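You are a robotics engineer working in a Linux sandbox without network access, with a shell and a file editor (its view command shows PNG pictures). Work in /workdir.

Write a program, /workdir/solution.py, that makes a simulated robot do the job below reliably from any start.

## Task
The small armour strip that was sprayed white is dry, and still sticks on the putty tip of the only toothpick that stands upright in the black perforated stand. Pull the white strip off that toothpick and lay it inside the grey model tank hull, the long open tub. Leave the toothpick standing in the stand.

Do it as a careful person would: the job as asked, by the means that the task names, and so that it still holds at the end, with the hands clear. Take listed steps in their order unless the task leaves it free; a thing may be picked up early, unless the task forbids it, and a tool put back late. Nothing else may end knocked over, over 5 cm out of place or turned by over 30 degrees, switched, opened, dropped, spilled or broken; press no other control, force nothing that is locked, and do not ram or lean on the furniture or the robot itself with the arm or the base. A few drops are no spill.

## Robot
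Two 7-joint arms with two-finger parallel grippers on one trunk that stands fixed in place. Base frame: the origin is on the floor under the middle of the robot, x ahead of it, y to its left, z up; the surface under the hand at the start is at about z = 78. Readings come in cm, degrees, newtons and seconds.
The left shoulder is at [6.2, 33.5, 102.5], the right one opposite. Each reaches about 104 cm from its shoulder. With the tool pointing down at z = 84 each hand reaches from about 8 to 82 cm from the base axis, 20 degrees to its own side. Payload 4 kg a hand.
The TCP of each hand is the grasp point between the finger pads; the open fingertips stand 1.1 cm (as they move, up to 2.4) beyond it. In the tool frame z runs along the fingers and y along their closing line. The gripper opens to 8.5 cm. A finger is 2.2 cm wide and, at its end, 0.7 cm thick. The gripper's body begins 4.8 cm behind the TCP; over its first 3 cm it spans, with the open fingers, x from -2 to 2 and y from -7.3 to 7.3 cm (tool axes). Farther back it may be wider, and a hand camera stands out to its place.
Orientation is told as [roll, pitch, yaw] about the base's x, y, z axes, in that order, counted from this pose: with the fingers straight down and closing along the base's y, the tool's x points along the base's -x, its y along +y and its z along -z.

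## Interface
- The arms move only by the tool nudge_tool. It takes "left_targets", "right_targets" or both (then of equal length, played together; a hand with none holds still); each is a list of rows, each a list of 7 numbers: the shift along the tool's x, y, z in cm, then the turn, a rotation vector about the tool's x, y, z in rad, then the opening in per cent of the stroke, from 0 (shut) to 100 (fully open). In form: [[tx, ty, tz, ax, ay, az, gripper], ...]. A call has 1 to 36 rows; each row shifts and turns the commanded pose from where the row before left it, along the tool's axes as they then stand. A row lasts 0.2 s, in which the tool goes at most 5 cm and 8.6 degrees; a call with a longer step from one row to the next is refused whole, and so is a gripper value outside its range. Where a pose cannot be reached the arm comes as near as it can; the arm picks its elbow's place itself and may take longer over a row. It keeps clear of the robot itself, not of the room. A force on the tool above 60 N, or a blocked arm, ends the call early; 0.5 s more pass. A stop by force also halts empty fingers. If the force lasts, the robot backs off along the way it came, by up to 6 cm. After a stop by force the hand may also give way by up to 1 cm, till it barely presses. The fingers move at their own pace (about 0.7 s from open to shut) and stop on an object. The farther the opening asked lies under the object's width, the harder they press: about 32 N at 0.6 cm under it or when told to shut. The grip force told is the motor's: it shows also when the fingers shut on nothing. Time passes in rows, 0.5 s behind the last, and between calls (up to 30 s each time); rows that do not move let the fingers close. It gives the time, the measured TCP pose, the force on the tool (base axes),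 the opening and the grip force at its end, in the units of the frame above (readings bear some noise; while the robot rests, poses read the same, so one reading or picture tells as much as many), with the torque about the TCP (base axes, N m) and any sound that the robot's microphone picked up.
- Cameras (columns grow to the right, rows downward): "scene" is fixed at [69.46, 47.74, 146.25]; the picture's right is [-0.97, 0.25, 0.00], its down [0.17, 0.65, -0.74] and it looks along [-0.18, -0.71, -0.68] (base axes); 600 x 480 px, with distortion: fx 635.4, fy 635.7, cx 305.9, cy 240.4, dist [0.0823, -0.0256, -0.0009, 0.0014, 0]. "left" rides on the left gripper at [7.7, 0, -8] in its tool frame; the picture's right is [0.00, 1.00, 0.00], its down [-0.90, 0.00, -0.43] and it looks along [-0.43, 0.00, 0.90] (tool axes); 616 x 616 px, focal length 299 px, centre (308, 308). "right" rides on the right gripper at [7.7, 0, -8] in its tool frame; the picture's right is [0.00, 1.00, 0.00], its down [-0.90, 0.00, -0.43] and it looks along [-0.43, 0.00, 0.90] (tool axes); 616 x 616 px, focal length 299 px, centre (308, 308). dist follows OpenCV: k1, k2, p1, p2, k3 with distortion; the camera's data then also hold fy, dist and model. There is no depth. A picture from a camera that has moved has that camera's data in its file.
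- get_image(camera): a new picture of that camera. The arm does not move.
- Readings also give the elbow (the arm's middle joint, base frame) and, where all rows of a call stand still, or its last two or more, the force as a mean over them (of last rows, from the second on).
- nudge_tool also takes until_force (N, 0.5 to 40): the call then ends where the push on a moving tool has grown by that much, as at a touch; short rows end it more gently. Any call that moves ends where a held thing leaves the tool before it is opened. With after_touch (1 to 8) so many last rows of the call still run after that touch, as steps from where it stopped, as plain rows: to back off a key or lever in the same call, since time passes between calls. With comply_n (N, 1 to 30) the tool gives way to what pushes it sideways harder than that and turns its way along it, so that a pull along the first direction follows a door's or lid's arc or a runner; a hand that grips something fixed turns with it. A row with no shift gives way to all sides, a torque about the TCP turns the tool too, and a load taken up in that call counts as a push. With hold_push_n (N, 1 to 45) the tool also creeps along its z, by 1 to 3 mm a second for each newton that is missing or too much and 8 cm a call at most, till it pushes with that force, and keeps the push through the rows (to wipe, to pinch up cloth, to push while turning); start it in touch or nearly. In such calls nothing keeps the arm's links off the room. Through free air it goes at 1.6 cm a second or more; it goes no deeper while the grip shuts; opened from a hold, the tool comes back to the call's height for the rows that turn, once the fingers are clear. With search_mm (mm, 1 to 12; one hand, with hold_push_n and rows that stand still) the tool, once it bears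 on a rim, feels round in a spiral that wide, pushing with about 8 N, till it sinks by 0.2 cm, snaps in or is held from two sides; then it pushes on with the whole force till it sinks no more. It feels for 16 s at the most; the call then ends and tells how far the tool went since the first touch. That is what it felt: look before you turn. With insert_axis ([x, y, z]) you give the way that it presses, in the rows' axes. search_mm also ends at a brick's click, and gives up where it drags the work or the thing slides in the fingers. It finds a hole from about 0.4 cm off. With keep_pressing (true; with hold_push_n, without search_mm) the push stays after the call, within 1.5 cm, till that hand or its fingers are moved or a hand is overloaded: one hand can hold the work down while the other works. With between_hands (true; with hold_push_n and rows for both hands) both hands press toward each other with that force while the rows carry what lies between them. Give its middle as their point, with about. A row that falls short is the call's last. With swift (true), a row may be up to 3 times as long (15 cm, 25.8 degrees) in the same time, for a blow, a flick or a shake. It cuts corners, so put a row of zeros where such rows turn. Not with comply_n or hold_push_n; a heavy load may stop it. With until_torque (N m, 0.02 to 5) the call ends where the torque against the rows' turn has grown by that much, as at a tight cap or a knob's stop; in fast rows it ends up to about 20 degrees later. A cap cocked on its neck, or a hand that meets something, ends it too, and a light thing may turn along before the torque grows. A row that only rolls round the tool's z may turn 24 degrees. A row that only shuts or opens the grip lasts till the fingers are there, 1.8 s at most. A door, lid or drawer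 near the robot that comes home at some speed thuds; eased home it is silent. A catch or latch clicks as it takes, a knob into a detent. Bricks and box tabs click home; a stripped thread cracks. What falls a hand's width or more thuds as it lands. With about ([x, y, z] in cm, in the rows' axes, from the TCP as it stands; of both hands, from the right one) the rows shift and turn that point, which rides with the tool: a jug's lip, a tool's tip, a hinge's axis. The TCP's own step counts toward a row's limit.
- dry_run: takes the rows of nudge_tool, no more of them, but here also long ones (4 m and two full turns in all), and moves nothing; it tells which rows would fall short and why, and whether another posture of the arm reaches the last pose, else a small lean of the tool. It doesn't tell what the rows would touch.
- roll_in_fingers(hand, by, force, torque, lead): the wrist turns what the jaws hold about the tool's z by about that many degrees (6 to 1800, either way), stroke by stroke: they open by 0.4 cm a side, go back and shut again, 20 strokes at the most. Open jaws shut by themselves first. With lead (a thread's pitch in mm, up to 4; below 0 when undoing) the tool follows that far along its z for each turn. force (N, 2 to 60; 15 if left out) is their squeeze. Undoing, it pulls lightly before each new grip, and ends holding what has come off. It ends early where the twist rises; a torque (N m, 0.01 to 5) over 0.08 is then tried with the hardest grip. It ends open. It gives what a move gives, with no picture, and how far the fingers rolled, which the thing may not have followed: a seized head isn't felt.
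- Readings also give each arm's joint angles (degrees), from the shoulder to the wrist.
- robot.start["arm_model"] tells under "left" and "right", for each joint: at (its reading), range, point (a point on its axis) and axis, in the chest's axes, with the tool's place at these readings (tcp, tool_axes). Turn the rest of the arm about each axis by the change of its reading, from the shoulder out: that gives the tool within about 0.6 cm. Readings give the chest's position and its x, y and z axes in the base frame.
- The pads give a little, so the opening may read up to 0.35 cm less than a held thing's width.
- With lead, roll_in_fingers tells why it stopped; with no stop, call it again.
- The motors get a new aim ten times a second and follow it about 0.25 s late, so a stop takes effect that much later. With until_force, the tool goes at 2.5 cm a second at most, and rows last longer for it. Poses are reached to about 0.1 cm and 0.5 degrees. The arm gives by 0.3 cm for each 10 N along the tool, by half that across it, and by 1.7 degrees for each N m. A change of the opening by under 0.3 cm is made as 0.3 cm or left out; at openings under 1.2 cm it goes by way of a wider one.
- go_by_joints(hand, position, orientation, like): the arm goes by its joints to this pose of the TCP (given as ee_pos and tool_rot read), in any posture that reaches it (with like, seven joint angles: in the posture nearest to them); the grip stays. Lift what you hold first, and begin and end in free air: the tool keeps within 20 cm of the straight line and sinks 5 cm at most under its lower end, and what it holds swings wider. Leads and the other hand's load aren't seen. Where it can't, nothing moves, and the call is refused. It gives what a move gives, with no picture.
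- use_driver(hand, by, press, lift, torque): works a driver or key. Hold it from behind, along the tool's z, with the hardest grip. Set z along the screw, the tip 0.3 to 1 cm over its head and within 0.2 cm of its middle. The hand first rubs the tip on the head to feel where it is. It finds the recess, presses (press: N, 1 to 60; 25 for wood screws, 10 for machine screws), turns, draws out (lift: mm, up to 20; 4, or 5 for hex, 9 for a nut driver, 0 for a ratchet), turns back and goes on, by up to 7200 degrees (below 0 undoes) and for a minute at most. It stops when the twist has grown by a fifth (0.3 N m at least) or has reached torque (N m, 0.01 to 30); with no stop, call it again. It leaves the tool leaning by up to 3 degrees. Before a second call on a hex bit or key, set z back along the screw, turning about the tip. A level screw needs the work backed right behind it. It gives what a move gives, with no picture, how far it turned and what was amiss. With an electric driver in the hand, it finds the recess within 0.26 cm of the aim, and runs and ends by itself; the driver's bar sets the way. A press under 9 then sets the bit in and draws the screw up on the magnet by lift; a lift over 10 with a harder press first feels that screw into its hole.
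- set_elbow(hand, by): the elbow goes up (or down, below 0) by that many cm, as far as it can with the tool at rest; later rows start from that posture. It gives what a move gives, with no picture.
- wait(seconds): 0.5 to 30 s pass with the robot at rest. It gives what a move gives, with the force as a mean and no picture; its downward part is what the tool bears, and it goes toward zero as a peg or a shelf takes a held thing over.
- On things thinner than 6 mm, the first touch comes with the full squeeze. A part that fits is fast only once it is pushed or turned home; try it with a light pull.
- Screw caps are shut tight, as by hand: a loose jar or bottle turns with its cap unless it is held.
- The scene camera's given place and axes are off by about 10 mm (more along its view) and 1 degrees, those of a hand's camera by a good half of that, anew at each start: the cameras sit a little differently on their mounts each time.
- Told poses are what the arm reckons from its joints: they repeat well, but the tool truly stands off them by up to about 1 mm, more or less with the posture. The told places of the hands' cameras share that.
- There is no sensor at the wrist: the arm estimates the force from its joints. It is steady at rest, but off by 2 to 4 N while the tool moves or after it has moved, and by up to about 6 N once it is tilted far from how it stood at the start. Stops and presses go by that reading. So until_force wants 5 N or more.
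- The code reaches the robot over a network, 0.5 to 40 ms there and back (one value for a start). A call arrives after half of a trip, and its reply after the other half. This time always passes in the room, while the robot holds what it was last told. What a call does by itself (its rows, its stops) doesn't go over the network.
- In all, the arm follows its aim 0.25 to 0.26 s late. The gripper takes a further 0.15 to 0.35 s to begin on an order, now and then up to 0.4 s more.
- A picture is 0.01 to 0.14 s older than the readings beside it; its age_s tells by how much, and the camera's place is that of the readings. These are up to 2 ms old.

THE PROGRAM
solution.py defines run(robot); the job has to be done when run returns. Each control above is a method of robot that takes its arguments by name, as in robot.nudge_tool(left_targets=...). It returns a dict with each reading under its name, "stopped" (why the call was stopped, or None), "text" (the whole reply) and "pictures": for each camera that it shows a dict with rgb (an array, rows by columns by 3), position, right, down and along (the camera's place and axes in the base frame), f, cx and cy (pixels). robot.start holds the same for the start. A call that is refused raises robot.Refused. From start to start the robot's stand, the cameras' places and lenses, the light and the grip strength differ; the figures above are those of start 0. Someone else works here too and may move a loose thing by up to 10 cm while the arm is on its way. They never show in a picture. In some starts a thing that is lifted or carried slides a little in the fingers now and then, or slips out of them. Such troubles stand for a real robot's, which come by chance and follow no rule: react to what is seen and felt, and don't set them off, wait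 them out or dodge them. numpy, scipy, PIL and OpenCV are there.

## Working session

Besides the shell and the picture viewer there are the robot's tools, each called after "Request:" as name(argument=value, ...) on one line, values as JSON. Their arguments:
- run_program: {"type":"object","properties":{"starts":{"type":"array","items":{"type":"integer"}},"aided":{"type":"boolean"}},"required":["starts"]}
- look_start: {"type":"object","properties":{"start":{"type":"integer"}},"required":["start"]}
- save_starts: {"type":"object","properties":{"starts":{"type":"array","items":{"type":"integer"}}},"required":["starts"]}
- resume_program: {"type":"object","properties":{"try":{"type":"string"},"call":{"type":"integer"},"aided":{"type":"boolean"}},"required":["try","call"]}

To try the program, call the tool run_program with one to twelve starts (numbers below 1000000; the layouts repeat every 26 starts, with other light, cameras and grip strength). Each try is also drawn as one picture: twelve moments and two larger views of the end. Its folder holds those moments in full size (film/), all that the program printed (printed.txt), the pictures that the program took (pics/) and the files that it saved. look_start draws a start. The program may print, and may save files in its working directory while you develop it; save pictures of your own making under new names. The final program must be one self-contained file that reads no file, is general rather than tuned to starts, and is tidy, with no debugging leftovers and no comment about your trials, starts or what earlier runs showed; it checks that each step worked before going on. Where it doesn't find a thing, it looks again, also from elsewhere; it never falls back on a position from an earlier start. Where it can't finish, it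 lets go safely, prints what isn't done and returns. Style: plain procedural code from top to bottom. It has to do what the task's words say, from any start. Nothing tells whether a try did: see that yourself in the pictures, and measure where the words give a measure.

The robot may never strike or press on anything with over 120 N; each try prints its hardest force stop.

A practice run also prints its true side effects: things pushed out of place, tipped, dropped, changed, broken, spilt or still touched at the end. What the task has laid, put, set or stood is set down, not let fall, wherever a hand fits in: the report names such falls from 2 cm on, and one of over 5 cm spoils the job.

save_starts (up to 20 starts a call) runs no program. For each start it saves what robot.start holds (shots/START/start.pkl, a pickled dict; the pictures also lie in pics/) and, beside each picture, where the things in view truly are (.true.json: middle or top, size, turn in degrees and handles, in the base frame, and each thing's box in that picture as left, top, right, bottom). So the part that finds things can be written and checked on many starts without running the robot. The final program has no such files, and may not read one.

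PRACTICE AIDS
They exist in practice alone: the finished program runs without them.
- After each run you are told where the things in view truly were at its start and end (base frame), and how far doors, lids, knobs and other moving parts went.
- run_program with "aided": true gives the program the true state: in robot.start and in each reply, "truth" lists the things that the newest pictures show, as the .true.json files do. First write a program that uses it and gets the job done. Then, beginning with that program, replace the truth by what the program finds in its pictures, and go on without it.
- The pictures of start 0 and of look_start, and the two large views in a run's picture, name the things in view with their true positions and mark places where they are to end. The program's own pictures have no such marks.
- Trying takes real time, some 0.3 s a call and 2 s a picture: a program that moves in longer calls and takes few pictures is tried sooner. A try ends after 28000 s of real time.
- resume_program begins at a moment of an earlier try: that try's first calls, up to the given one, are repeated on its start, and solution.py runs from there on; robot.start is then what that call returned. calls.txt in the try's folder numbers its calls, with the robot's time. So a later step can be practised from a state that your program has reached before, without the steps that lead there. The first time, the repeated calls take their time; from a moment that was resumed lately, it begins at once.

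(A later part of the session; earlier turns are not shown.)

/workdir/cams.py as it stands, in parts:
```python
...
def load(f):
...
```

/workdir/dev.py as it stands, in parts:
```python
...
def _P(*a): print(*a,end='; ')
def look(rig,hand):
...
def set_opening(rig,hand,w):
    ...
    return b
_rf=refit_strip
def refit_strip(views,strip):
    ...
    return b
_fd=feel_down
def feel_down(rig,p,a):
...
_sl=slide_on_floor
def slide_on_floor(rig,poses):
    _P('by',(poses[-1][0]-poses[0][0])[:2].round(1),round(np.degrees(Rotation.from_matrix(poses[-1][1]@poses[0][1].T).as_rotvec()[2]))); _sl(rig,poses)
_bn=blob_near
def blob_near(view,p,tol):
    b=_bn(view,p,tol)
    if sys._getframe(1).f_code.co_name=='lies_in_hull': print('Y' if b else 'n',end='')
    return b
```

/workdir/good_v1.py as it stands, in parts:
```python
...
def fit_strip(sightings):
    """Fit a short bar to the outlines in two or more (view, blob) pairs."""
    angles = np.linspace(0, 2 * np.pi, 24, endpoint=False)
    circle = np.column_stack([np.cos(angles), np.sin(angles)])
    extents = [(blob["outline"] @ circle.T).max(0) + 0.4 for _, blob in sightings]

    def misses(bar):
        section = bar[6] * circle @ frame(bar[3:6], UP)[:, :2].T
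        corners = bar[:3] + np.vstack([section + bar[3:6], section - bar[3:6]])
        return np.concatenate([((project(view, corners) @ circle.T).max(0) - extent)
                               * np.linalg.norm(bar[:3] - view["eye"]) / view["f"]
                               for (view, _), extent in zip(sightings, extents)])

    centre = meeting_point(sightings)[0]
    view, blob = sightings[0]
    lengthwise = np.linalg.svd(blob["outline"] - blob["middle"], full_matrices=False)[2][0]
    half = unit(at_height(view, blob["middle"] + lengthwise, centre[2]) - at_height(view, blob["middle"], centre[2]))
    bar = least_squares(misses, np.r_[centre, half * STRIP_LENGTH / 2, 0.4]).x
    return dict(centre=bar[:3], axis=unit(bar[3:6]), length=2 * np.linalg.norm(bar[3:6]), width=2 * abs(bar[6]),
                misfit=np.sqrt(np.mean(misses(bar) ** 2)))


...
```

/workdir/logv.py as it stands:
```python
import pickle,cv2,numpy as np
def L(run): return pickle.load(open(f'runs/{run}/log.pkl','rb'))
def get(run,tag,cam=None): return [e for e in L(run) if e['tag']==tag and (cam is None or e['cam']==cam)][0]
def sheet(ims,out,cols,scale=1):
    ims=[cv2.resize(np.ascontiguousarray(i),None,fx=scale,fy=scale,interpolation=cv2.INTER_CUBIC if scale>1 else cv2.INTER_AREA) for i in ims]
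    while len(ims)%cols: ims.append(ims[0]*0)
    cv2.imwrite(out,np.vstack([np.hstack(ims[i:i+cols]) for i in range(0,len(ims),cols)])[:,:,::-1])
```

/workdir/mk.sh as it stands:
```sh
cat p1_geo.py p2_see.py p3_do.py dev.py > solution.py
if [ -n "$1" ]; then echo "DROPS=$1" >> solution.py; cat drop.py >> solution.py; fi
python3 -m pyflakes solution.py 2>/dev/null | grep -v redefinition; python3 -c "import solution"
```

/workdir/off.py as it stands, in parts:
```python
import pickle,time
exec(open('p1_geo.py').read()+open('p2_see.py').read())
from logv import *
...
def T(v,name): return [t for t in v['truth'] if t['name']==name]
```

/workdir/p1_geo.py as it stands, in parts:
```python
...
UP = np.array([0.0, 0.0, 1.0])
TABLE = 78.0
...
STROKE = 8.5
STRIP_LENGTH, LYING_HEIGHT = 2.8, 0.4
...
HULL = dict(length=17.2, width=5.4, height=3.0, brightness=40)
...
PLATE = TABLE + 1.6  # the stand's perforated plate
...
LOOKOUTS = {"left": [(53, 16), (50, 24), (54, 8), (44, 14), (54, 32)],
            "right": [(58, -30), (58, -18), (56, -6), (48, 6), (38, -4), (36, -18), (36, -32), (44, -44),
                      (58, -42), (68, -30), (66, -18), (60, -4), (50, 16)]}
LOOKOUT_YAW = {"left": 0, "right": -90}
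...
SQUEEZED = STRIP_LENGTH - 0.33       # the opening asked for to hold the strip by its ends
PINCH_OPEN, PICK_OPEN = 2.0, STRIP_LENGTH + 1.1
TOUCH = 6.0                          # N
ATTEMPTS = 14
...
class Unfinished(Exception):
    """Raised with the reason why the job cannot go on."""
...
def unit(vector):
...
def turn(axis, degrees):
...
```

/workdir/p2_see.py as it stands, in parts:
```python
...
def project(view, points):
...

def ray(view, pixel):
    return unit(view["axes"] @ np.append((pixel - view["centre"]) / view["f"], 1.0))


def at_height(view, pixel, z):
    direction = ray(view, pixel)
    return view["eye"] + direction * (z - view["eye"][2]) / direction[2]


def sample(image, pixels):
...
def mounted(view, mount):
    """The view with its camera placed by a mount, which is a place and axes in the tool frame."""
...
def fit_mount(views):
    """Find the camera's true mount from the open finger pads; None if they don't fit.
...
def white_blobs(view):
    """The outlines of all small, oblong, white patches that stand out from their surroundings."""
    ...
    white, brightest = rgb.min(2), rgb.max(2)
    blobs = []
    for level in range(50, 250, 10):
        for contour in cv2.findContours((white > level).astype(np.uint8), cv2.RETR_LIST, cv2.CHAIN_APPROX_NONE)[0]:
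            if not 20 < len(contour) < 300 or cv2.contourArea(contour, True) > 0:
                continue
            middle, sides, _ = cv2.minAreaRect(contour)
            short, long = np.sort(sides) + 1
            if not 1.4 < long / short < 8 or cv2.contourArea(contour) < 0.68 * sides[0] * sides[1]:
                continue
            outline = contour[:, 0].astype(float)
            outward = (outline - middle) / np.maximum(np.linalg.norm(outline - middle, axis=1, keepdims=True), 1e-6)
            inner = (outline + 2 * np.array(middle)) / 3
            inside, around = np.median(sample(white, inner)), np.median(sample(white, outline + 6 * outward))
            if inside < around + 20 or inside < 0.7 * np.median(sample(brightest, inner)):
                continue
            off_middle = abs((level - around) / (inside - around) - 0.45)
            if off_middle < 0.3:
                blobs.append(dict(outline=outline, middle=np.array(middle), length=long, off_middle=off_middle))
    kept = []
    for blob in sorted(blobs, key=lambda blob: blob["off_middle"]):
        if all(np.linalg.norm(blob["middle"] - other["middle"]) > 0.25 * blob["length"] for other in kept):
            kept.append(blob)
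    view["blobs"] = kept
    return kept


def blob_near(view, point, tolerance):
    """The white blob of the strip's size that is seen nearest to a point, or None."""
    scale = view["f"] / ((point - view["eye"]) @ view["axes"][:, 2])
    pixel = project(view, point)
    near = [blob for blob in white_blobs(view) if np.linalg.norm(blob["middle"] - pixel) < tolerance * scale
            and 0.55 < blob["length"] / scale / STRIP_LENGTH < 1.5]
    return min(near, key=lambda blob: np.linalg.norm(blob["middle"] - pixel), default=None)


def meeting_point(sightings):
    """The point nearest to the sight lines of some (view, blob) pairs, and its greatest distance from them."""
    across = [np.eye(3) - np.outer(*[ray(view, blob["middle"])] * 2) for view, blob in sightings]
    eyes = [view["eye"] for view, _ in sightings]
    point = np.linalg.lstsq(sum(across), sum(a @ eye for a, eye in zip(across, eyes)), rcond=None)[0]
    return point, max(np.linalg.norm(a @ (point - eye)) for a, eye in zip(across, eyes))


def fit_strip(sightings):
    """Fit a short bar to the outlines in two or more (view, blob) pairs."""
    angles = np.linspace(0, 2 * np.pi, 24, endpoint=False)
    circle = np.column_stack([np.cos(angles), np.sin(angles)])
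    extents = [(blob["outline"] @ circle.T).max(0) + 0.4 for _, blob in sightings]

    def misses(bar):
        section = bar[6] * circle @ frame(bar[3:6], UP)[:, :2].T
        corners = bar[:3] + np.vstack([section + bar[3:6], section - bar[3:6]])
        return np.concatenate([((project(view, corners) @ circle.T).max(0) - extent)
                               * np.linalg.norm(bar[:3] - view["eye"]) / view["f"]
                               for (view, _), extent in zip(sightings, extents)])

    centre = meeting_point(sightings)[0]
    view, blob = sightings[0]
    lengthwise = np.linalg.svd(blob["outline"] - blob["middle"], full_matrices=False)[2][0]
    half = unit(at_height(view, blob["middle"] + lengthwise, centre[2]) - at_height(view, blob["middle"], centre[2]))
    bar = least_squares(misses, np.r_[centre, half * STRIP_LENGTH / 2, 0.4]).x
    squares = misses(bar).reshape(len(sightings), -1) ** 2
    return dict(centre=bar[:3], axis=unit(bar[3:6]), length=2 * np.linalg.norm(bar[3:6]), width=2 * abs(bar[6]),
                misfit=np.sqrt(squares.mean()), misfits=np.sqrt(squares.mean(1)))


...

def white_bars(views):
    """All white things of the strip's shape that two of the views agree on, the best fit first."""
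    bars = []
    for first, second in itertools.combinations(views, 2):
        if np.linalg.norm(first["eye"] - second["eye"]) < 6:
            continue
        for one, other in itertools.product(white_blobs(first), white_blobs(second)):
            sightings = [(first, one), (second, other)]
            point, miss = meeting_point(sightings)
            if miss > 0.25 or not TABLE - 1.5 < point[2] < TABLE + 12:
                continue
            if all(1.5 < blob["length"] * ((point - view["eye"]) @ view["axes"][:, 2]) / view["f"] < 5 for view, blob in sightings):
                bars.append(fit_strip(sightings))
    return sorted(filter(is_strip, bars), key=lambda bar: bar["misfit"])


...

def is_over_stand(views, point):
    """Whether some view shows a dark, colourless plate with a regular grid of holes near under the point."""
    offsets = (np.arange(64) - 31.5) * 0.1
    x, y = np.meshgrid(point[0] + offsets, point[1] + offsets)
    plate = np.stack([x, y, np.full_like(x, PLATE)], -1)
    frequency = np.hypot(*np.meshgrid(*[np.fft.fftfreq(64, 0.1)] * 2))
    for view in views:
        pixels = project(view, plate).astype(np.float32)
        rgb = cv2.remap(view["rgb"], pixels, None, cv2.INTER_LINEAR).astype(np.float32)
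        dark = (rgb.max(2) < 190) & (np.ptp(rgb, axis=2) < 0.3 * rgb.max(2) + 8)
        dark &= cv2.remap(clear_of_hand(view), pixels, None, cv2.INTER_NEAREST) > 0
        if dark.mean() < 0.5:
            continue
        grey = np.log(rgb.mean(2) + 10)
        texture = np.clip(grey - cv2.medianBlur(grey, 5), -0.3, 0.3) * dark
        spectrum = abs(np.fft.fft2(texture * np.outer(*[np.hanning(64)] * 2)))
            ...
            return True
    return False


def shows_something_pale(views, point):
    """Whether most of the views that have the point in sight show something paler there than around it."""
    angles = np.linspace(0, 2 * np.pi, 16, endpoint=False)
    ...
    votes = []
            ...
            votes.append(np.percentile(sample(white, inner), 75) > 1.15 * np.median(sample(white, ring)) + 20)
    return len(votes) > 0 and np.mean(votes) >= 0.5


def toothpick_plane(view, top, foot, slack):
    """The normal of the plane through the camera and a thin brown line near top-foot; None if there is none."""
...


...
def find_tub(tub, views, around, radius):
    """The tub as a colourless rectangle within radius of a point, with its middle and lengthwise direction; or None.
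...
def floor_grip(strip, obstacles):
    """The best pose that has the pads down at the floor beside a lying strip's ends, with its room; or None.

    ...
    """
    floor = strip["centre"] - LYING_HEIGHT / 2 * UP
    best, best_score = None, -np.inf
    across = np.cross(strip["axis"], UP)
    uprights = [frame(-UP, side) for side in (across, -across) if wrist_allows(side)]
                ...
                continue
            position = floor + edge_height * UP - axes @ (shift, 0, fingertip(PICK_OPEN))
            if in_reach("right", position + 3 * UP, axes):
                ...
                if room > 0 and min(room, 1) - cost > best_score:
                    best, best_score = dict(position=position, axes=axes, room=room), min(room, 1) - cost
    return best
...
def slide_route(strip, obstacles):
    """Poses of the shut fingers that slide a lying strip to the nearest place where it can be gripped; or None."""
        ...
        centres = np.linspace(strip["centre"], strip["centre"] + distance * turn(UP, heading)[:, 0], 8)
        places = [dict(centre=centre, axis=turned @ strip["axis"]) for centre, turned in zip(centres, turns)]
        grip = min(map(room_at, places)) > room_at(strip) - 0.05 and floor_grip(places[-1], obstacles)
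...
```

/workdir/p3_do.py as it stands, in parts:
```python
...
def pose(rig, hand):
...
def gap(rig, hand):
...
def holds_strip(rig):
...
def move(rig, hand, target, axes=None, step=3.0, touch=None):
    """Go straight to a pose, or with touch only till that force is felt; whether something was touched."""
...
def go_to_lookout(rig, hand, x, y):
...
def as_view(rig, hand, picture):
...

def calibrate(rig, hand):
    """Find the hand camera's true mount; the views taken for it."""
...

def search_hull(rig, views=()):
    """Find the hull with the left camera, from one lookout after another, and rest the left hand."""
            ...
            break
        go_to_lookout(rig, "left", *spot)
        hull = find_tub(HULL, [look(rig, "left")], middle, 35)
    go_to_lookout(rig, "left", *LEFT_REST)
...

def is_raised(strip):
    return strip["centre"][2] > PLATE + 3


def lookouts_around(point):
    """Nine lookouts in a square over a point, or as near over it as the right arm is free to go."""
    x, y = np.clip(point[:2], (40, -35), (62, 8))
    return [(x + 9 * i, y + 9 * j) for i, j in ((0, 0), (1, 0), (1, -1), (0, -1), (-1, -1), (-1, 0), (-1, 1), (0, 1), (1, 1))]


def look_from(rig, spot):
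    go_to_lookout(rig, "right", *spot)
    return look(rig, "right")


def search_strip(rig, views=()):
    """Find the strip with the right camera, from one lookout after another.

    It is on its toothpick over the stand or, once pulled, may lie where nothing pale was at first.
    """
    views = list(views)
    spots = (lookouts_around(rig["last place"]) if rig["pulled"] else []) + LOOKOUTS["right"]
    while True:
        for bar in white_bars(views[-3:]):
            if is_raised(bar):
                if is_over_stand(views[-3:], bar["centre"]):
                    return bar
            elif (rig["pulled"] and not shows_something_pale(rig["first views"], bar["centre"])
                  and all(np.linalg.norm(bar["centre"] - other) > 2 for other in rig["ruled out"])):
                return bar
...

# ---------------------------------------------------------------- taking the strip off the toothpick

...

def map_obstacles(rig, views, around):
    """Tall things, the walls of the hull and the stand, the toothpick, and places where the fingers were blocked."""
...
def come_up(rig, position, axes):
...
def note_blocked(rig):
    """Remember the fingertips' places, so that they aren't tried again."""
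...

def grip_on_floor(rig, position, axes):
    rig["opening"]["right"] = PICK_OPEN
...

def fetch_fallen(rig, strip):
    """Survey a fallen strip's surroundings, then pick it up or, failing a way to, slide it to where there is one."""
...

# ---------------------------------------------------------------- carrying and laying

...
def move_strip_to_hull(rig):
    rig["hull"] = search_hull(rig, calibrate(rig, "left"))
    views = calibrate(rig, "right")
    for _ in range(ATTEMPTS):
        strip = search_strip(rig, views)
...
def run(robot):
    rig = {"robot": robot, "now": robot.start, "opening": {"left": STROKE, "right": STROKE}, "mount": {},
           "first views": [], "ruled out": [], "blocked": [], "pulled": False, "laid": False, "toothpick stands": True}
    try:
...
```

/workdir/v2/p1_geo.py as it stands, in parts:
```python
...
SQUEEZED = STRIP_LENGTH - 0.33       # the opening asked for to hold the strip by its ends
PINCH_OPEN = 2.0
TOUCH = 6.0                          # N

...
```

View /workdir/m1.png

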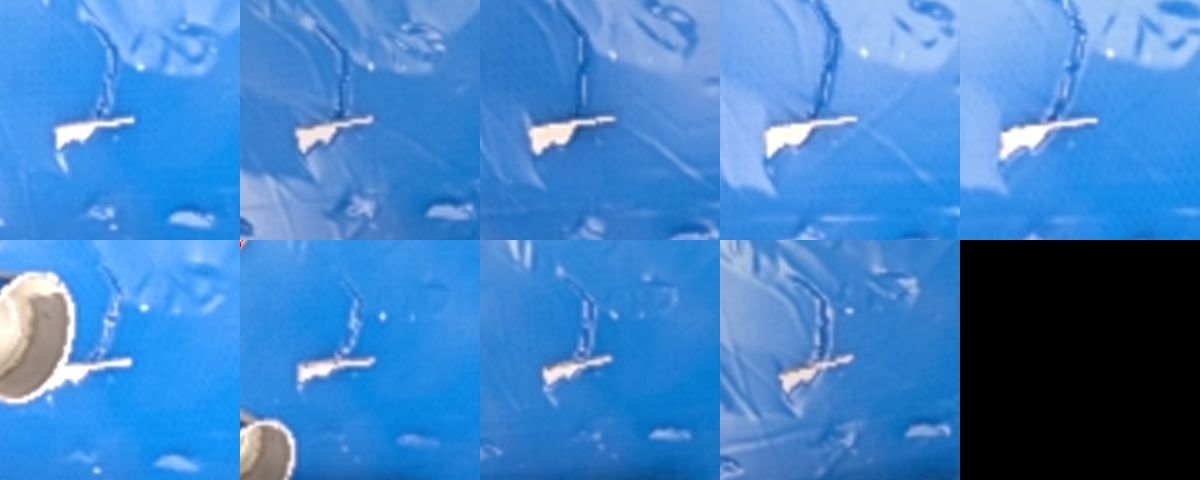

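```bash
cd /workdir && python3 - <<'EOF'
s=open('p2_see.py').read()
s=s.replace('''def ray(view, pixel):
    return unit(view["axes"] @ np.append((pixel - view["centre"]) / view["f"], 1.0))


def at_height(view, pixel, z):
    direction = ray(view, pixel)
    return view["eye"] + direction * (z - view["eye"][2]) / direction[2]
''','''def ray(view, pixels):
    directions = np.insert((pixels - view["centre"]) / view["f"], 2, 1.0, axis=-1) @ view["axes"].T
    return directions / np.linalg.norm(directions, axis=-1, keepdims=True)


def at_height(view, pixels, z):
    directions = ray(view, pixels)
    return view["eye"] + directions * (z - view["eye"][2]) / directions[..., 2:]
''')
s=s.replace('''            if not 1.4 < long / short < 8 or cv2.contourArea(contour) < 0.68 * sides[0] * sides[1]:
                continue
''','''            filled = cv2.contourArea(contour) / max(sides[0] * sides[1], 1)
            if not 1.4 < long / short < 12 or filled < 0.25:
                continue
            ragged = filled < 0.68 or long / short > 8
''')
s=s.replace('''            inner = (outline + 2 * np.array(middle)) / 3
''','''            inner = outline if ragged else (outline + 2 * np.array(middle)) / 3
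''') if False else s
s=s.replace('''length=long, off_middle=off_middle))''','''length=long, ragged=ragged, rank=ragged + off_middle))''').replace('''blob["off_middle"]''','''blob["rank"]''')
s=s.replace('''def blob_near(view, point, tolerance):
    """The white blob of the strip's size that is seen nearest to a point, or None."""''','''def blob_near(view, point, tolerance, ragged_too=False):
    """The white blob of the strip's size that is seen nearest to a point, or None."""''')
s=s.replace('''            and 0.55 < blob["length"] / scale / STRIP_LENGTH < 1.5]''','''            and 0.5 < blob["length"] / scale / STRIP_LENGTH < 1.5 and (ragged_too or not blob["ragged"])]''')
s=s.replace('''and its greatest distance from them."""''','''and its distances from them."""''')
s=s.replace('''    return point, max(np.linalg.norm(a @ (point - eye)) for a, eye in zip(across, eyes))''','''    return point, np.array([np.linalg.norm(a @ (point - eye)) for a, eye in zip(across, eyes)])''')
s=s.replace('''    squares = misses(bar).reshape(len(sightings), -1) ** 2
''','').replace('''misfit=np.sqrt(squares.mean()), misfits=np.sqrt(squares.mean(1)))''','''misfit=np.sqrt(np.mean(misses(bar) ** 2)))''')
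i=s.index("def white_bars("); j=s.index("def is_over_stand(")
s=s[:i]+'''def matched_blobs(views, lowest, highest):
    """Yield the blobs of about the strip's size that two views agree on within a range of heights, with their place."""
    for first, second in itertools.combinations(views, 2):
        if np.linalg.norm(first["eye"] - second["eye"]) < 6:
            continue
        for one, other in itertools.product(white_blobs(first), white_blobs(second)):
            sightings = [(first, one), (second, other)]
            point, misses = meeting_point(sightings)
            lengths = [blob["length"] * ((point - view["eye"]) @ view["axes"][:, 2]) / view["f"] for view, blob in sightings]
            if misses.max() < 0.25 and lowest < point[2] < highest and 1.4 < min(lengths) and max(lengths) < 5:
                yield sightings, point


def raised_strip(views):
    """The best fitting white bar of the strip's shape that is held up over the stand, or None."""
    bars = [fit_strip(sightings) for sightings, _ in matched_blobs(views, PLATE + 3, TABLE + 12)
            if not any(blob["ragged"] for _, blob in sightings)]
    bars = sorted(filter(is_strip, bars), key=lambda bar: bar["misfit"])
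    return next((bar for bar in bars if is_over_stand(views, bar["centre"])), None)


def lying_strip(views, point):
    """What three or more views show of a strip that lies near a point, or None; the sheet's wrinkles may hide some of it."""
    sightings = [(view, blob_near(view, point, 0.9, ragged_too=True)) for view in views]
    sightings = [(view, blob) for view, blob in sightings if blob]
    while len(sightings) >= 3:
        centre, misses = meeting_point(sightings)
        if misses.max() < 0.2:
            break
        del sightings[misses.argmax()]
    else:
        return None
    boxes = []
    for view, blob in sightings:
        a, b, c, _ = cv2.boxPoints(cv2.minAreaRect(at_height(view, blob["outline"], centre[2])[:, :2].astype(np.float32)))
        boxes.append(sorted([complex(*a - b), complex(*c - b)], key=abs))
    widths, lengths = np.transpose(boxes)
    doubled = (lengths / abs(lengths)) ** 2
    angle = np.angle(complex(np.median(doubled.real), np.median(doubled.imag)), deg=True) / 2
    length, width = np.median(abs(lengths)) + 0.1, np.median(abs(widths)) + 0.1
    if not (1.5 < length < STRIP_LENGTH + 0.5 and width < 1.6 and abs(doubled.mean()) > 0.7 and TABLE - 0.4 < centre[2] < PLATE + 1):
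        return None
    return dict(centre=centre, axis=turn(UP, angle)[:, 0], length=length, width=width, sightings=len(sightings))


'''+s[j:]
s=s.replace('''def shows_something_pale(views, point):
    """Whether most of the views that have the point in sight show something paler there than around it."""''','''def pale_votes(views, point):
    """For each view that has the point in sight, whether it shows something paler there than around it."""''')
s=s.replace("    return len(votes) > 0 and np.mean(votes) >= 0.5\n","    return votes\n")
open('p2_see.py','w').write(s)
EOF
cat > t7.py <<'EOF'
exec(open('off.py').read())
import sys,glob
for run in sys.argv[1:]:
    V=L(run)
    for v in V: v.pop('blobs',None)
    st=pickle.load(open(f"shots/{run.split('start')[1]}/start.pkl",'rb')) 
    first=[mounted(v,[w for w in V if w['hand']==v['hand'] and w['mount'] is not None][0]['mount']) for v in V if v['by']=='calibrate']
    S=[v for v in V if v['by'] in('run','search_strip','<listcomp>','fetch_fallen')]; seen=[]; print(run,len(first),len(S)); t=time.time()
    for n in range(3,len(S)+1):
        for _,p in matched_blobs(S[n-3:n],TABLE-0.4,PLATE+1):
            if any(np.linalg.norm(p-q)<1 for q in seen): continue
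            b=lying_strip(S[:n],p)
            if b:
                seen.append(p); print('  ',n,b['centre'],b['axis'][:2],round(b['length'],1),round(b['width'],1),b['sightings'],np.array(pale_votes(first,b['centre']),int),[ (lying_strip(S,p) or {}).get('sightings')])
    print(round(time.time()-t))
EOF
python3 t7.py 028_start0 027_start9 027_start11 016_start11 016_start17
```

```text
028_start0 4 22
   3 [72.   -6.22 78.28] [0.96 0.28] 2.9 0.9 3 [1 0] [12]
   4 [ 58.62 -59.94  78.18] [ 1.   -0.01] 1.8 1.0 3 [1 1] [10]
   4 [71.98 -6.19 78.36] [0.96 0.27] 2.9 0.9 3 [1 0] [7]
   5 [ 52.75 -16.61  78.05] [0.01 1.  ] 2.8 0.3 4 [1 1 0] [12]
   6 [67.18 -0.65 78.85] [0.33 0.94] 2.0 1.2 4 [1 1 1] [12]
   9 [71.86 -6.14 78.56] [0.94 0.34] 3.0 1.1 3 [1 0] [6]
   11 [ 58.19 -72.3   78.18] [0.01 1.  ] 2.5 1.2 3 [1 1] [9]
   18 [ 68.03 -44.85  77.7 ] [ 0.98 -0.19] 2.2 0.9 9 [1 1] [11]
   18 [ 58.2  -72.07  78.33] [0. 1.] 2.6 1.2 6 [1 1] [8]
   20 [58.23 -9.03 78.85] [0.76 0.65] 1.5 1.0 7 [1 1 1] [7]
   20 [ 92.43 -23.58  78.26] [ 0. -1.] 2.4 0.5 5 [1] [5]
   21 [ 94.07 -13.52  77.97] [ 0.01 -1.  ] 2.4 0.3 3 [] [3]
11
027_start9 2 24
   3 [ 58.59 -72.85  78.02] [ 0. -1.] 2.9 1.2 3 [1 1] [9]
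   3 [ 58.59 -72.85  78.02] [ 0. -1.] 2.9 1.2 3 [1 1] [9]
   4 [ 58.83 -60.39  78.  ] [ 1.   -0.02] 1.8 0.7 3 [1 1] [13]
   5 [53.82 -6.52 79.08] [ 0.11 -0.99] 2.2 1.3 3 [0] [8]
   5 [58.52 -8.98 79.25] [0.64 0.77] 1.6 1.2 3 [1] [4]
   6 [ 68.02 -45.03  77.76] [ 0.97 -0.25] 1.9 0.8 4 [1 1] [11]
   8 [ 68.18 -45.21  77.7 ] [ 0.97 -0.25] 2.1 1.1 3 [1 1] [5]
   8 [ 68.18 -45.21  77.7 ] [ 0.97 -0.25] 2.1 1.1 3 [1 1] [8]
   9 [64.04 -1.3  78.15] [0.16 0.99] 2.1 1.3 3 [1] [None]
   15 [ 52.73 -16.45  77.91] [0.01 1.  ] 2.0 0.4 3 [1 0] [4]
   16 [67.38 -0.81 79.32] [0.51 0.86] 2.1 0.7 3 [0] [5]
   18 [ 62.63 -23.75  77.72] [ 0.9  -0.43] 1.9 0.9 3 [1 1] [None]
   18 [ 57.32 -16.27  77.79] [0.06 1.  ] 2.0 1.0 3 [0 0] [3]
   22 [ 61.42 -19.94  78.87] [ 0.44 -0.9 ] 2.9 0.4 3 [0 0] [3]
   24 [ 68.87 -44.62  78.13] [ 1.   -0.06] 1.6 0.8 3 [1 1] [3]
20
027_start11 2 24
   3 [ 53.08 -66.96  78.56] [0.02 1.  ] 2.5 1.2 3 [1 1] [10]
   3 [ 53.48 -55.02  78.3 ] [1.   0.01] 2.0 0.8 3 [1 1] [15]
   4 [ 47.83 -11.99  78.12] [ 0.04 -1.  ] 3.1 0.3 3 [1 1] [14]
   6 [ 47.85 -11.97  77.8 ] [0.01 1.  ] 3.1 0.3 5 [1 1] [14]
   7 [62.36  4.12 78.64] [0.51 0.86] 2.0 0.6 3 [] [6]
   10 [ 53.48 -55.1   78.23] [1. 0.] 1.9 0.8 7 [1 1] [15]
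   11 [ 62.93 -40.04  77.72] [ 0.99 -0.14] 1.9 0.9 6 [1 1] [7]
   14 [ 87.06 -18.73  78.92] [0.01 1.  ] 2.5 0.7 3 [1 1] [4]
   15 [ 63.44 -44.47  78.14] [ 1. -0.] 2.3 0.9 3 [1 1] [4]
   15 [ 53.14 -67.22  78.38] [0.02 1.  ] 2.5 1.2 9 [1 1] [10]
   22 [84.75 -5.49 80.14] [ 0.98 -0.22] 2.8 1.1 3 [1] [3]
   24 [ 63.45 -44.39  78.19] [ 1.   -0.02] 2.4 1.0 4 [1 1] [4]
   24 [ 47.56 -28.87  78.08] [0.01 1.  ] 2.4 0.3 3 [0 0] [3]
10
016_start11 4 15
   3 [ 53.14 -66.41  78.93] [0.04 1.  ] 2.8 1.2 3 [1 1] [10]
   3 [ 53.54 -54.93  78.33] [1. 0.] 1.9 0.7 3 [1 1] [11]
   3 [ 62.22 -26.67  78.09] [0.77 0.64] 3.0 1.2 3 [0 0] [15]
   3 [ 87.26 -18.74  78.57] [0.01 1.  ] 2.4 0.4 3 [1 1] [6]
   3 [ 84.77 -18.74  78.78] [ 0.05 -1.  ] 2.3 0.4 3 [1 1] [6]
   4 [ 47.85 -11.63  78.34] [0.01 1.  ] 2.8 0.4 3 [1 1 1] [7]
   8 [ 53.06 -67.13  78.42] [0.04 1.  ] 2.9 1.3 6 [1 1] [10]
   10 [ 63.12 -39.84  77.88] [ 0.99 -0.12] 2.3 1.0 3 [1 1] [3]
   10 [ 63.35 -38.92  78.38] [1. 0.] 2.1 1.1 4 [0 1] [4]
   12 [ 63.34 -44.44  78.04] [ 1. -0.] 2.2 0.9 4 [1 1] [4]
   14 [ 87.19 -18.74  78.69] [0. 1.] 2.4 0.4 6 [1 1] [6]
   14 [89.14 -9.01 78.17] [0. 1.] 2.5 0.3 4 [] [4]
6
016_start17 4 9
   3 [ 53.23 -67.89  77.91] [0.04 1.  ] 2.8 1.2 3 [1 1] [5]
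   3 [ 53.68 -55.25  78.03] [1. 0.] 1.8 1.0 3 [1 1] [7]
   3 [ 47.81 -11.64  78.08] [0. 1.] 2.8 0.4 3 [1 1 1] [7]
   4 [ 63.25 -40.06  77.61] [ 0.99 -0.15] 2.1 1.0 3 [1 1] [7]
   7 [ 47.69 -28.71  78.41] [0.02 1.  ] 2.7 0.4 3 [0 0] [3]
   8 [ 87.27 -18.59  78.79] [ 0.01 -1.  ] 2.4 0.5 4 [1] [4]
   8 [62.36  4.26 78.71] [0.51 0.86] 2.0 0.7 4 [1 1] [5]
   8 [ 47.83 -11.63  78.06] [0. 1.] 2.4 0.4 5 [1 1 1] [5]
   9 [54.58 14.7  78.28] [0.99 0.15] 3.0 1.0 3 [0 0] [3]
4
```

```bash
cd /workdir && python3 - <<'EOF'
s=open('p2_see.py').read()
i=s.index("def pale_votes("); j=s.index("def toothpick_plane(")
s=s[:i]+'''def is_new(first_views, view, blob, z):
    """Whether a blob at this height is clearly whiter than that place was in the first view from nearest by."""
    first = min(first_views, key=lambda first: np.linalg.norm(first["eye"] - view["eye"]))
    inner = np.vstack([blob["middle"] + share * (blob["outline"] - blob["middle"]) for share in (0.3, 0.6, 0.9)])
    before = sample(cv2.dilate(first["rgb"].min(2), None).astype(np.float32), project(first, at_height(view, inner, z)))
    return np.median(sample(view["rgb"].min(2).astype(np.float32), inner) - before) > 10


'''+s[j:]
s=s.replace(", length=length, width=width, sightings=len(sightings))",", length=length)")
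s=s.replace('''    floor = strip["centre"] - LYING_HEIGHT / 2 * UP
''','''    floor = strip["centre"] - LYING_HEIGHT / 2 * UP
    opening = STRIP_LENGTH + 1.1 + max(STRIP_LENGTH - strip["length"], 0.0)
''').replace("PICK_OPEN","opening").replace("dict(position=position, axes=axes, room=room)","dict(position=position, axes=axes, opening=opening, room=room)")
s=s.replace('''places = [dict(centre=centre,''','''places = [dict(strip, centre=centre,''')
open('p2_see.py','w').write(s)
g=open('p1_geo.py').read()
g=g.replace("PINCH_OPEN, PICK_OPEN = 2.0, STRIP_LENGTH + 1.1\n","PINCH_OPEN = 2.0\n")
g=g.replace('''            "right": [(58, -30), (58, -18), (56, -6), (48, 6), (38, -4), (36, -18), (36, -32), (44, -44),
                      (58, -42), (68, -30), (66, -18), (60, -4), (50, 16)]}''','''            "right": [(44, -22), (44, -4), (46, 14), (60, 14), (68, 2), (58, -6), (68, -18), (58, -18), (58, -30),
                      (68, -30), (58, -42), (44, -42), (34, -26), (34, -6)]}''')
open('p1_geo.py','w').write(g)
s=open('p3_do.py').read()
i=s.index("def calibrate("); j=s.index("def search_hull(")
s=s[:i]+'''def look_from(rig, hand, spot):
    go_to_lookout(rig, hand, *spot)
    return look(rig, hand)


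def first_scan(rig, hand, least):
    """Look from at least so many lookouts, and on till the hand camera's true mount is found; the views."""
    views = [as_view(rig, hand, rig["robot"].start["pictures"][hand])] if gap(rig, hand) > STROKE - 0.1 else []
    for count, spot in enumerate(LOOKOUTS[hand], 1):
        views.append(look_from(rig, hand, spot))
        mount = fit_mount(views) if count >= least else None
        if mount:
            rig["mount"][hand] = mount
            return [mounted(view, mount) for view in views]
    raise Unfinished(f"the {hand} camera doesn't show its finger pads clearly")


'''+s[j:]
s=s.replace('''        go_to_lookout(rig, "left", *spot)
        hull = find_tub(HULL, [look(rig, "left")], middle, 35)''','''        hull = find_tub(HULL, [look_from(rig, "left", spot)], middle, 35)''')
i=s.index("def is_raised("); j=s.index("# ---------------------------------------------------------------- taking the strip off")
s=s[:i]+'''def is_raised(strip):
    return strip["centre"][2] > PLATE + 2


def fallen_strip(rig, views):
    """The place of a white thing of the strip's size that lies where there was none at first, or None."""
    for sightings, point in matched_blobs(views, TABLE - 0.6, PLATE + 1.2):
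        if (all(is_new(rig["first views"], view, blob, point[2]) for view, blob in sightings)
                and all(np.linalg.norm(point - other) > 1.5 for other in rig["ruled out"])):
            return dict(centre=point)
    return None


def search_strip(rig, views=()):
    """Find the strip, on its toothpick or fallen, with the right camera from one lookout after another."""
    views = list(views)
    spots = sorted(LOOKOUTS["right"], key=lambda spot: np.linalg.norm(rig["last place"][:2] - spot))
    while True:
        strip = (rig["pulled"] and fallen_strip(rig, views)) or raised_strip(views[-3:])
        if strip:
            return strip
        if not spots:
            raise Unfinished("the white strip wasn't found")
        views.append(look_from(rig, "right", spots.pop(0)))


'''+s[j:]
s=s.replace('''def map_obstacles(''','''def lookouts_around(point):
    """Nine lookouts in a square over a point, or as near over it as the right arm is free to go."""
    x, y = np.clip(point[:2], (40, -35), (62, 8))
    return [(x + 9 * i, y + 9 * j) for i, j in ((1, 1), (0, 1), (-1, 1), (-1, 0), (-1, -1), (0, -1), (1, -1), (1, 0), (0, 0))]


def map_obstacles(''')
i=s.index("def grip_on_floor("); j=s.index("def slide_on_floor(")
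s=s[:i]+'''def grip_on_floor(rig, grip):
    rig["opening"]["right"] = grip["opening"]
    if feel_down(rig, grip["position"], grip["axes"]):
        move(rig, "right", pose(rig, "right")[0] + 0.15 * UP)
        set_opening(rig, "right", SQUEEZED)
    if not holds_strip(rig):
        set_opening(rig, "right", grip["opening"])
        note_blocked(rig)
    come_up(rig, grip["position"], grip["axes"])


'''+s[j:]
i=s.index("def fetch_fallen("); j=s.index("# ---------------------------------------------------------------- carrying and laying")
s=s[:i]+'''def fetch_fallen(rig, place):
    """Survey a fallen strip's surroundings, then pick it up or, failing a way to, slide it to where there is one."""
    views = [look_from(rig, "right", spot) for spot in lookouts_around(place)]
    strip = lying_strip(views, place)
    if not strip:
        rig["ruled out"].append(place)
        return
    obstacles = map_obstacles(rig, views, strip["centre"])
    grip = floor_grip(strip, obstacles)
    if grip:
        grip_on_floor(rig, grip)
        return
    poses = slide_route(strip, obstacles)
    if not poses:
        raise Unfinished(f"it fell to {np.round(strip['centre'])}, where the hand can't get at it")
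    slide_on_floor(rig, poses)


'''+s[j:]
s=s.replace('''    rig["hull"] = search_hull(rig, calibrate(rig, "left"))
    views = calibrate(rig, "right")
''','''    rig["hull"] = search_hull(rig, first_scan(rig, "left", 2))
    views = rig["first views"] = first_scan(rig, "right", 9)
    rig["last place"] = pose(rig, "right")[0]
''').replace("fetch_fallen(rig, strip)",'fetch_fallen(rig, strip["centre"])').replace('''           "first views": [], "ruled out"''','''           "ruled out"''')
open('p3_do.py','w').write(s)
d=open('dev.py').read()
i=d.index("_rf=refit_strip"); j=d.index("_fd=feel_down")
d=d[:i]+'''_rf=lying_strip
def lying_strip(views,p):
    b=_rf(views,p)
    _P('fit',*((b['centre'].round(2),round(np.degrees(np.arctan2(b['axis'][1],b['axis'][0]))%180),round(b['length'],1)) if b else ('none',p)))
    return b
'''+d[j:]
open('dev.py','w').write(d)
EOF
cat > t8.py <<'EOF'
exec(open('off.py').read())
for run in('027_start9','027_start11'):
    V=[v for v in L(run) if v['hand']=='right']; m=V[-1]['mount']; W=[v for v in V if v['by']=='run']
    for sel in (W[:9],W[6:15],W[12:21]):
        # undo the mount by restoring the told camera of the first view
        f=V[0]; k=fit_mount([dict(sel[0],eye=f['eye'],axes=f['axes'],tool=f['tool'])]+sel[1:])
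        print(run,None if k is None else (k[0]-m[0],np.degrees(Rotation.from_matrix(k[1].T@m[1]).as_rotvec())))
EOF
python3 t8.py; bash mk.sh "[(74,-6,84,20),(70,-17,85,60),(76,8,84,90),(45,-15,84,130)]"
```

```text
027_start9 (array([0.  , 0.02, 0.  ]), array([ 0.03,  0.08, -0.03]))
027_start9 (array([0.  , 0.01, 0.  ]), array([ 0.03,  0.04, -0.01]))
027_start9 (array([-0.01,  0.01, -0.01]), array([-0.08,  0.06, -0.04]))
027_start11 (array([0.01, 0.  , 0.  ]), array([0.04, 0.02, 0.01]))
027_start11 (array([-0.,  0., -0.]), array([-0.03,  0.02,  0.01]))
027_start11 (array([-0.01, -0.01, -0.  ]), array([-0.07, -0.05,  0.04]))
```

Request:
run_program(starts=[0], aided=true)

```text
start 0: the program crashed; ended at 114 s after 83 calls; force stops 0; side effects: none; picture: runs/029_start0/film.png
truly, at the start (base frame, cm): toothpick with putty middle [74.5, -21.9, 81.3], turned -10.0 degrees; airbrush needle stop middle [54.5, -10.5, 93.9], turned to 0.0 degrees (shut 0.0, open 270.0); airbrush trigger middle [60.5, -4.7, 92.0], turned to -0.0 degrees (shut 0.0, open 22.0); airbrush middle [59.1, -5.5, 90.8], turned -134.0 degrees; braided air hose middle [57.3, -33.0, 79.9]; model stowage box middle [56.0, 20.0, 79.0], turned -80.0 degrees; airbrush cup lid middle [63.0, -22.5, 78.5], turned -90.0 degrees; airbrush holder middle [57.7, -8.6, 85.2], turned -90.0 degrees; toothpick with putty middle [64.9, 1.1, 78.3], turned 59.0 degrees; long side armour plate middle [55.3, 26.9, 78.2], turned -84.0 degrees; painted armour strip middle [73.4, -21.6, 84.3], turned -10.0 degrees; model tank hull middle [68.0, 12.4, 79.6], turned -90.0 degrees; mixing cup middle [64.0, 23.5, 80.0], turned -90.0 degrees; small bent armour plate middle [67.4, -0.9, 78.5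], turned 59.0 degrees; spray-out pot middle [73.0, -33.0, 82.3], turned -90.0 degrees; perforated parts stand middle [72.0, -19.4, 79.2], turned -90.0 degrees
truly, at the end (base frame, cm): toothpick with putty middle [74.6, -21.9, 81.3], turned -12.0 degrees; airbrush trigger middle [60.5, -4.7, 92.0], turned to -0.0 degrees (shut 0.0, open 22.0); airbrush needle stop middle [54.5, -10.5, 93.9], turned to 0.0 degrees (shut 0.0, open 270.0); airbrush middle [59.1, -5.5, 90.8], turned -134.0 degrees; airbrush holder middle [57.7, -8.6, 85.2], turned -90.0 degrees; small bent armour plate middle [67.4, -0.9, 78.5], turned 59.0 degrees; toothpick with putty middle [64.9, 1.1, 78.3], turned 59.0 degrees; painted armour strip middle [73.2, -7.7, 78.2], turned 40.0 degrees; perforated parts stand middle [72.1, -19.4, 79.2], turned -90.0 degrees; airbrush cup lid middle [63.0, -22.5, 78.5], turned -90.0 degrees; model tank turret middle [57.9, 47.5, 79.6], turned -42.0 degrees; model tank hull middle [68.0, 12.4, 79.6], turned -90.0 degrees; short side armour plate middle [56.3, 34.7, 78.2], turned -98.0 degrees; braided air hose middle [57.3, -33.0, 79.9]; spray-out pot middle [73.0, -33.0, 82.3], turned -90.0 degrees; turntable platter middle [89.2, -5.5, 79.9], turned to 0.0 degrees (shut 0.0, open 360.0)
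truly, parts that move: airbrush needle stop turns from 0 (shut) to 270 (open) degrees: 0 at the start, 0 to 0 on the way, 0 at the end; airbrush trigger turns from 0 (shut) to 22 (open) degrees: -0 at the start, -0 to -0 on the way, -0 at the end; turntable platter turns from 0 (shut) to 360 (open) degrees: 0 at the start, 0 to 0 on the way, 0 at the end; pressure knob turns from 0 (shut) to 300 (open) degrees: 150 at the start, 150 to 150 on the way, 150 at the end; extractor switch turns from -12 (shut) to 12 (open) degrees: -12 at the start, -12 to -12 on the way, -12 at the end
r 2.77; l 0.18; 
LOST 95 [74.1 -6.2 84. ] found 2; Traceback (most recent call last):
  File "<frozen runpy>", line 203, in _run_module_as_main
  File "<frozen runpy>", line 88, in _run_code
  File "solution.py", line 1064, in run
    try: _run(robot)
         ~~~~^^^^^^^
  File "solution.py", line 1040, in run
    move_strip_to_hull(rig)
    ~~~~~~~~~~~~~~~~~~^^^^^
  File "solution.py", line 1020, in move_strip_to_hull
    fetch_fallen(rig, strip["centre"])
    ~~~~~~~~~~~~^^^^^^^^^^^^^^^^^^^^^^
  File "solution.py", line 897, in fetch_fallen
    strip = lying_strip(views, place)
  File "solution.py", line 1075, in lying_strip
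    b=_rf(views,p)
  File "solution.py", line 291, in lying_strip
    sightings = [(view, blob_near(view, point, 0.9, ragged_too=True)) for view in views]
                        ~~~~~~~~~^^^^^^^^^^^^^^^^^^^^^^^^^^^^^^^^^^^
TypeError: blob_near() got an unexpected keyword argument 'ragged_too'
```

```bash
cd /workdir && python3 - <<'EOF'
d=open('dev.py').read()
d=d.replace("def blob_near(view,p,tol):\n    b=_bn(view,p,tol)","def blob_near(view,p,tol,**k):\n    b=_bn(view,p,tol,**k)")
d=d.replace("""if b else ('none',p)))
""","""if b else ('none',p)))
    if 'truth' in _R['rig']['robot'].start:
        _P('true',[(t['centre'],t['yaw']%180) for t in _R['rig']['robot'].get_image(camera='right')['truth'] if 'strip' in t['name']])
""")
open('dev.py','w').write(d)
EOF
bash mk.sh "[(74,-6,84,20),(70,-17,85,60),(76,8,84,90),(45,-15,84,130)]"
```

```text
(no output)
```

Request:
run_program(starts=[0], aided=true)

```text
start 0: the program ran to its end; ended at 763 s after 562 calls; force stops 0; side effects: none; picture: runs/030_start0/film.png
truly, at the start (base frame, cm): toothpick with putty middle [74.5, -21.9, 81.3], turned -10.0 degrees; airbrush needle stop middle [54.5, -10.5, 93.9], turned to 0.0 degrees (shut 0.0, open 270.0); airbrush trigger middle [60.5, -4.7, 92.0], turned to -0.0 degrees (shut 0.0, open 22.0); airbrush middle [59.1, -5.5, 90.8], turned -134.0 degrees; braided air hose middle [57.3, -33.0, 79.9]; model stowage box middle [56.0, 20.0, 79.0], turned -80.0 degrees; airbrush cup lid middle [63.0, -22.5, 78.5], turned -90.0 degrees; airbrush holder middle [57.7, -8.6, 85.2], turned -90.0 degrees; toothpick with putty middle [64.9, 1.1, 78.3], turned 59.0 degrees; long side armour plate middle [55.3, 26.9, 78.2], turned -84.0 degrees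; painted armour strip middle [73.4, -21.6, 84.3], turned -10.0 degrees; model tank hull middle [68.0, 12.4, 79.6], turned -90.0 degrees; mixing cup middle [64.0, 23.5, 80.0], turned -90.0 degrees; small bent armour plate middle [67.4, -0.9, 78.5], turned 59.0 degrees; spray-out pot middle [73.0, -33.0, 82.3], turned -90.0 degrees; perforated parts stand middle [72.0, -19.4, 79.2], turned -90.0 degrees
truly, at the end (base frame, cm): toothpick with putty middle [74.5, -21.6, 81.3], turned -12.0 degrees; braided air hose middle [57.3, -33.0, 79.9]; spray-out pot middle [73.0, -33.0, 82.3], turned -90.0 degrees; cleaner bottle cap middle [85.0, -33.5, 88.9], turned -82.0 degrees; airbrush needle stop middle [54.5, -10.5, 93.9], turned to 0.0 degrees (shut 0.0, open 270.0); airbrush cup lid middle [63.0, -22.5, 78.5], turned -90.0 degrees; plastic test spoon middle [73.3, -44.9, 78.4], turned 2.0 degrees; pressure knob middle [64.5, -63.0, 91.6], turned to 150.0 degrees (shut 0.0, open 300.0); compressor switch middle [71.1, -65.4, 99.5], turned to 12.0 degrees (shut -12.0, open 12.0); cleaner bottle middle [85.0, -33.5, 83.7], turned -82.0 degrees; perforated parts stand middle [72.0, -19.3, 79.2], turned -90.0 degrees; plastic test spoon middle [73.3, -49.9, 78.4], turned -2.0 degrees; airbrush trigger middle [60.5, -4.7, 92.0], turned to -0.0 degrees (shut 0.0, open 22.0); airbrush middle [59.1, -5.5, 90.8], turned -134.0 degrees; model tank turret middle [57.9, 47.5, 79.6], turned -42.0 degrees; shaker cup middle [89.0, -44.0, 84.7], slid to -0.0 (shut 0.0, open 0.4)
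truly, parts that move: airbrush needle stop turns from 0 (shut) to 270 (open) degrees: 0 at the start, 0 to 0 on the way, 0 at the end; airbrush trigger turns from 0 (shut) to 22 (open) degrees: -0 at the start, -0 to -0 on the way, -0 at the end; turntable platter turns from 0 (shut) to 360 (open) degrees: 0 at the start, 0 to 0 on the way, 0 at the end; pressure knob turns from 0 (shut) to 300 (open) degrees: 150 at the start, 150 to 150 on the way, 150 at the end; extractor switch turns from -12 (shut) to 12 (open) degrees: -12 at the start, -12 to -12 on the way, -12 at the end; shaker cup slides from 0 (shut) to 4 (open) mm: -0 at the start, -0 to -0 on the way, -0 at the end; tweezers leaf turns from 0 (shut) to 5 (open) degrees: -0 at the start, -0 to -0 on the way, -0 at the end; compressor switch turns from -12 (shut) to 12 (open) degrees: 12 at the start, 12 to 12 on the way, 12 at the end
r 2.77; l 0.18; 
LOST 95 [74.  -6.1 84. ] found 2; fit [73.32 -8.46 78.31] 55 2.9; true [([73.8, -8.8, 78.2], 54.0)]; grip z [ 0.11 -0.08 -0.99] dz -0.09 True; r 2.63; 
LOST 153 [ 69.9 -17.   85. ] found 2; fit [ 70.27 -16.14  79.31] 148 3.0; true [([70.4, -16.4, 79.4], 149.0)]; grip z [-0.04 -0.06 -1.  ] dz 0.15 True; r 2.66; 
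LOST 206 [76.  8. 84.] found 2; fit [76.53  9.09 78.15] 23 2.2; true [([77.1, 8.9, 78.2], 21.0)]; by [-0.6  0.6] 55; slide z [ 0.35  0.21 -0.91] dz -0.23 True; 
LOST 257 [76.5  9.1 78.3] found 3; fit [77.12  8.57 78.33] 25 2.7; true [([77.2, 8.7, 78.2], 24.0)]; by [ 0.9 -0.4] -55; slide z [ 0.35  0.21 -0.91] dz -0.18 True; 
LOST 311 [77.   8.6 78.6] found 2; fit [76.82  9.32 78.26] 22 2.9; true [([77.2, 9.0, 78.2], 22.0)]; by [ 0.7 -0.4] -41; slide z [ 0.35  0.21 -0.91] dz -0.44 False; 
LOST 354 [76.8  9.3 77.8] found 2; fit [76.84  9.23 77.89] 21 2.3; true [([77.2, 9.0, 78.2], 21.0)]; by [ 1.9 -2.7] -44; slide z [ 0.11  0.64 -0.76] dz 0.01 True; 
LOST 410 [76.6  9.2 78.3] found 3; fit [77.35  8.22 78.35] 19 2.9; true [([77.5, 8.3, 78.2], 14.0)]; by [0.  0.3] -27; slide z [ 0.35  0.21 -0.91] dz -0.15 True; 
LOST 462 [77.5  8.2 78.2] found 3; fit [77.37  8.23 78.27] 18 2.9; true [([77.5, 8.4, 78.2], 14.0)]; by [-0.2  0.3] -27; slide z [ 0.35  0.21 -0.91] dz -0.09 True; 
LOST 515 [77.3  8.3 78.6] found 2; fit [77.3   8.29 78.24] 18 2.9; true [([77.5, 8.4, 78.2], 13.0)]; by [ 0.2 -0.7] -27; slide z [ 0.35  0.21 -0.91] dz -0.32 True; 
LOST 565 [77.3  8.3 78.4] found 3; fit [77.51  7.67 78.21] 21 2.8; true [([77.6, 7.7, 78.2], 5.0)]; by [ 0.4 -0. ] -44; slide z [ 0.36  0.16 -0.92] dz 0.03 True; 
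LOST 621 [77.5  7.7 78.4] found 8; fit none [ 52.74 -16.61  78.13]; true []; 
LOST 679 [ 52.7 -16.6  78.1] found 9; fit none [ 77.2  -48.12  79.23]; true []; 
LOST 739 [ 77.2 -48.1  79.2] found 3; fit [ 68.29 -49.26  78.02] 180 2.5; true []; Not done: the strip isn't laid in the hull; it fell to [ 68. -49.  78.], where the hand can't get at it.
```

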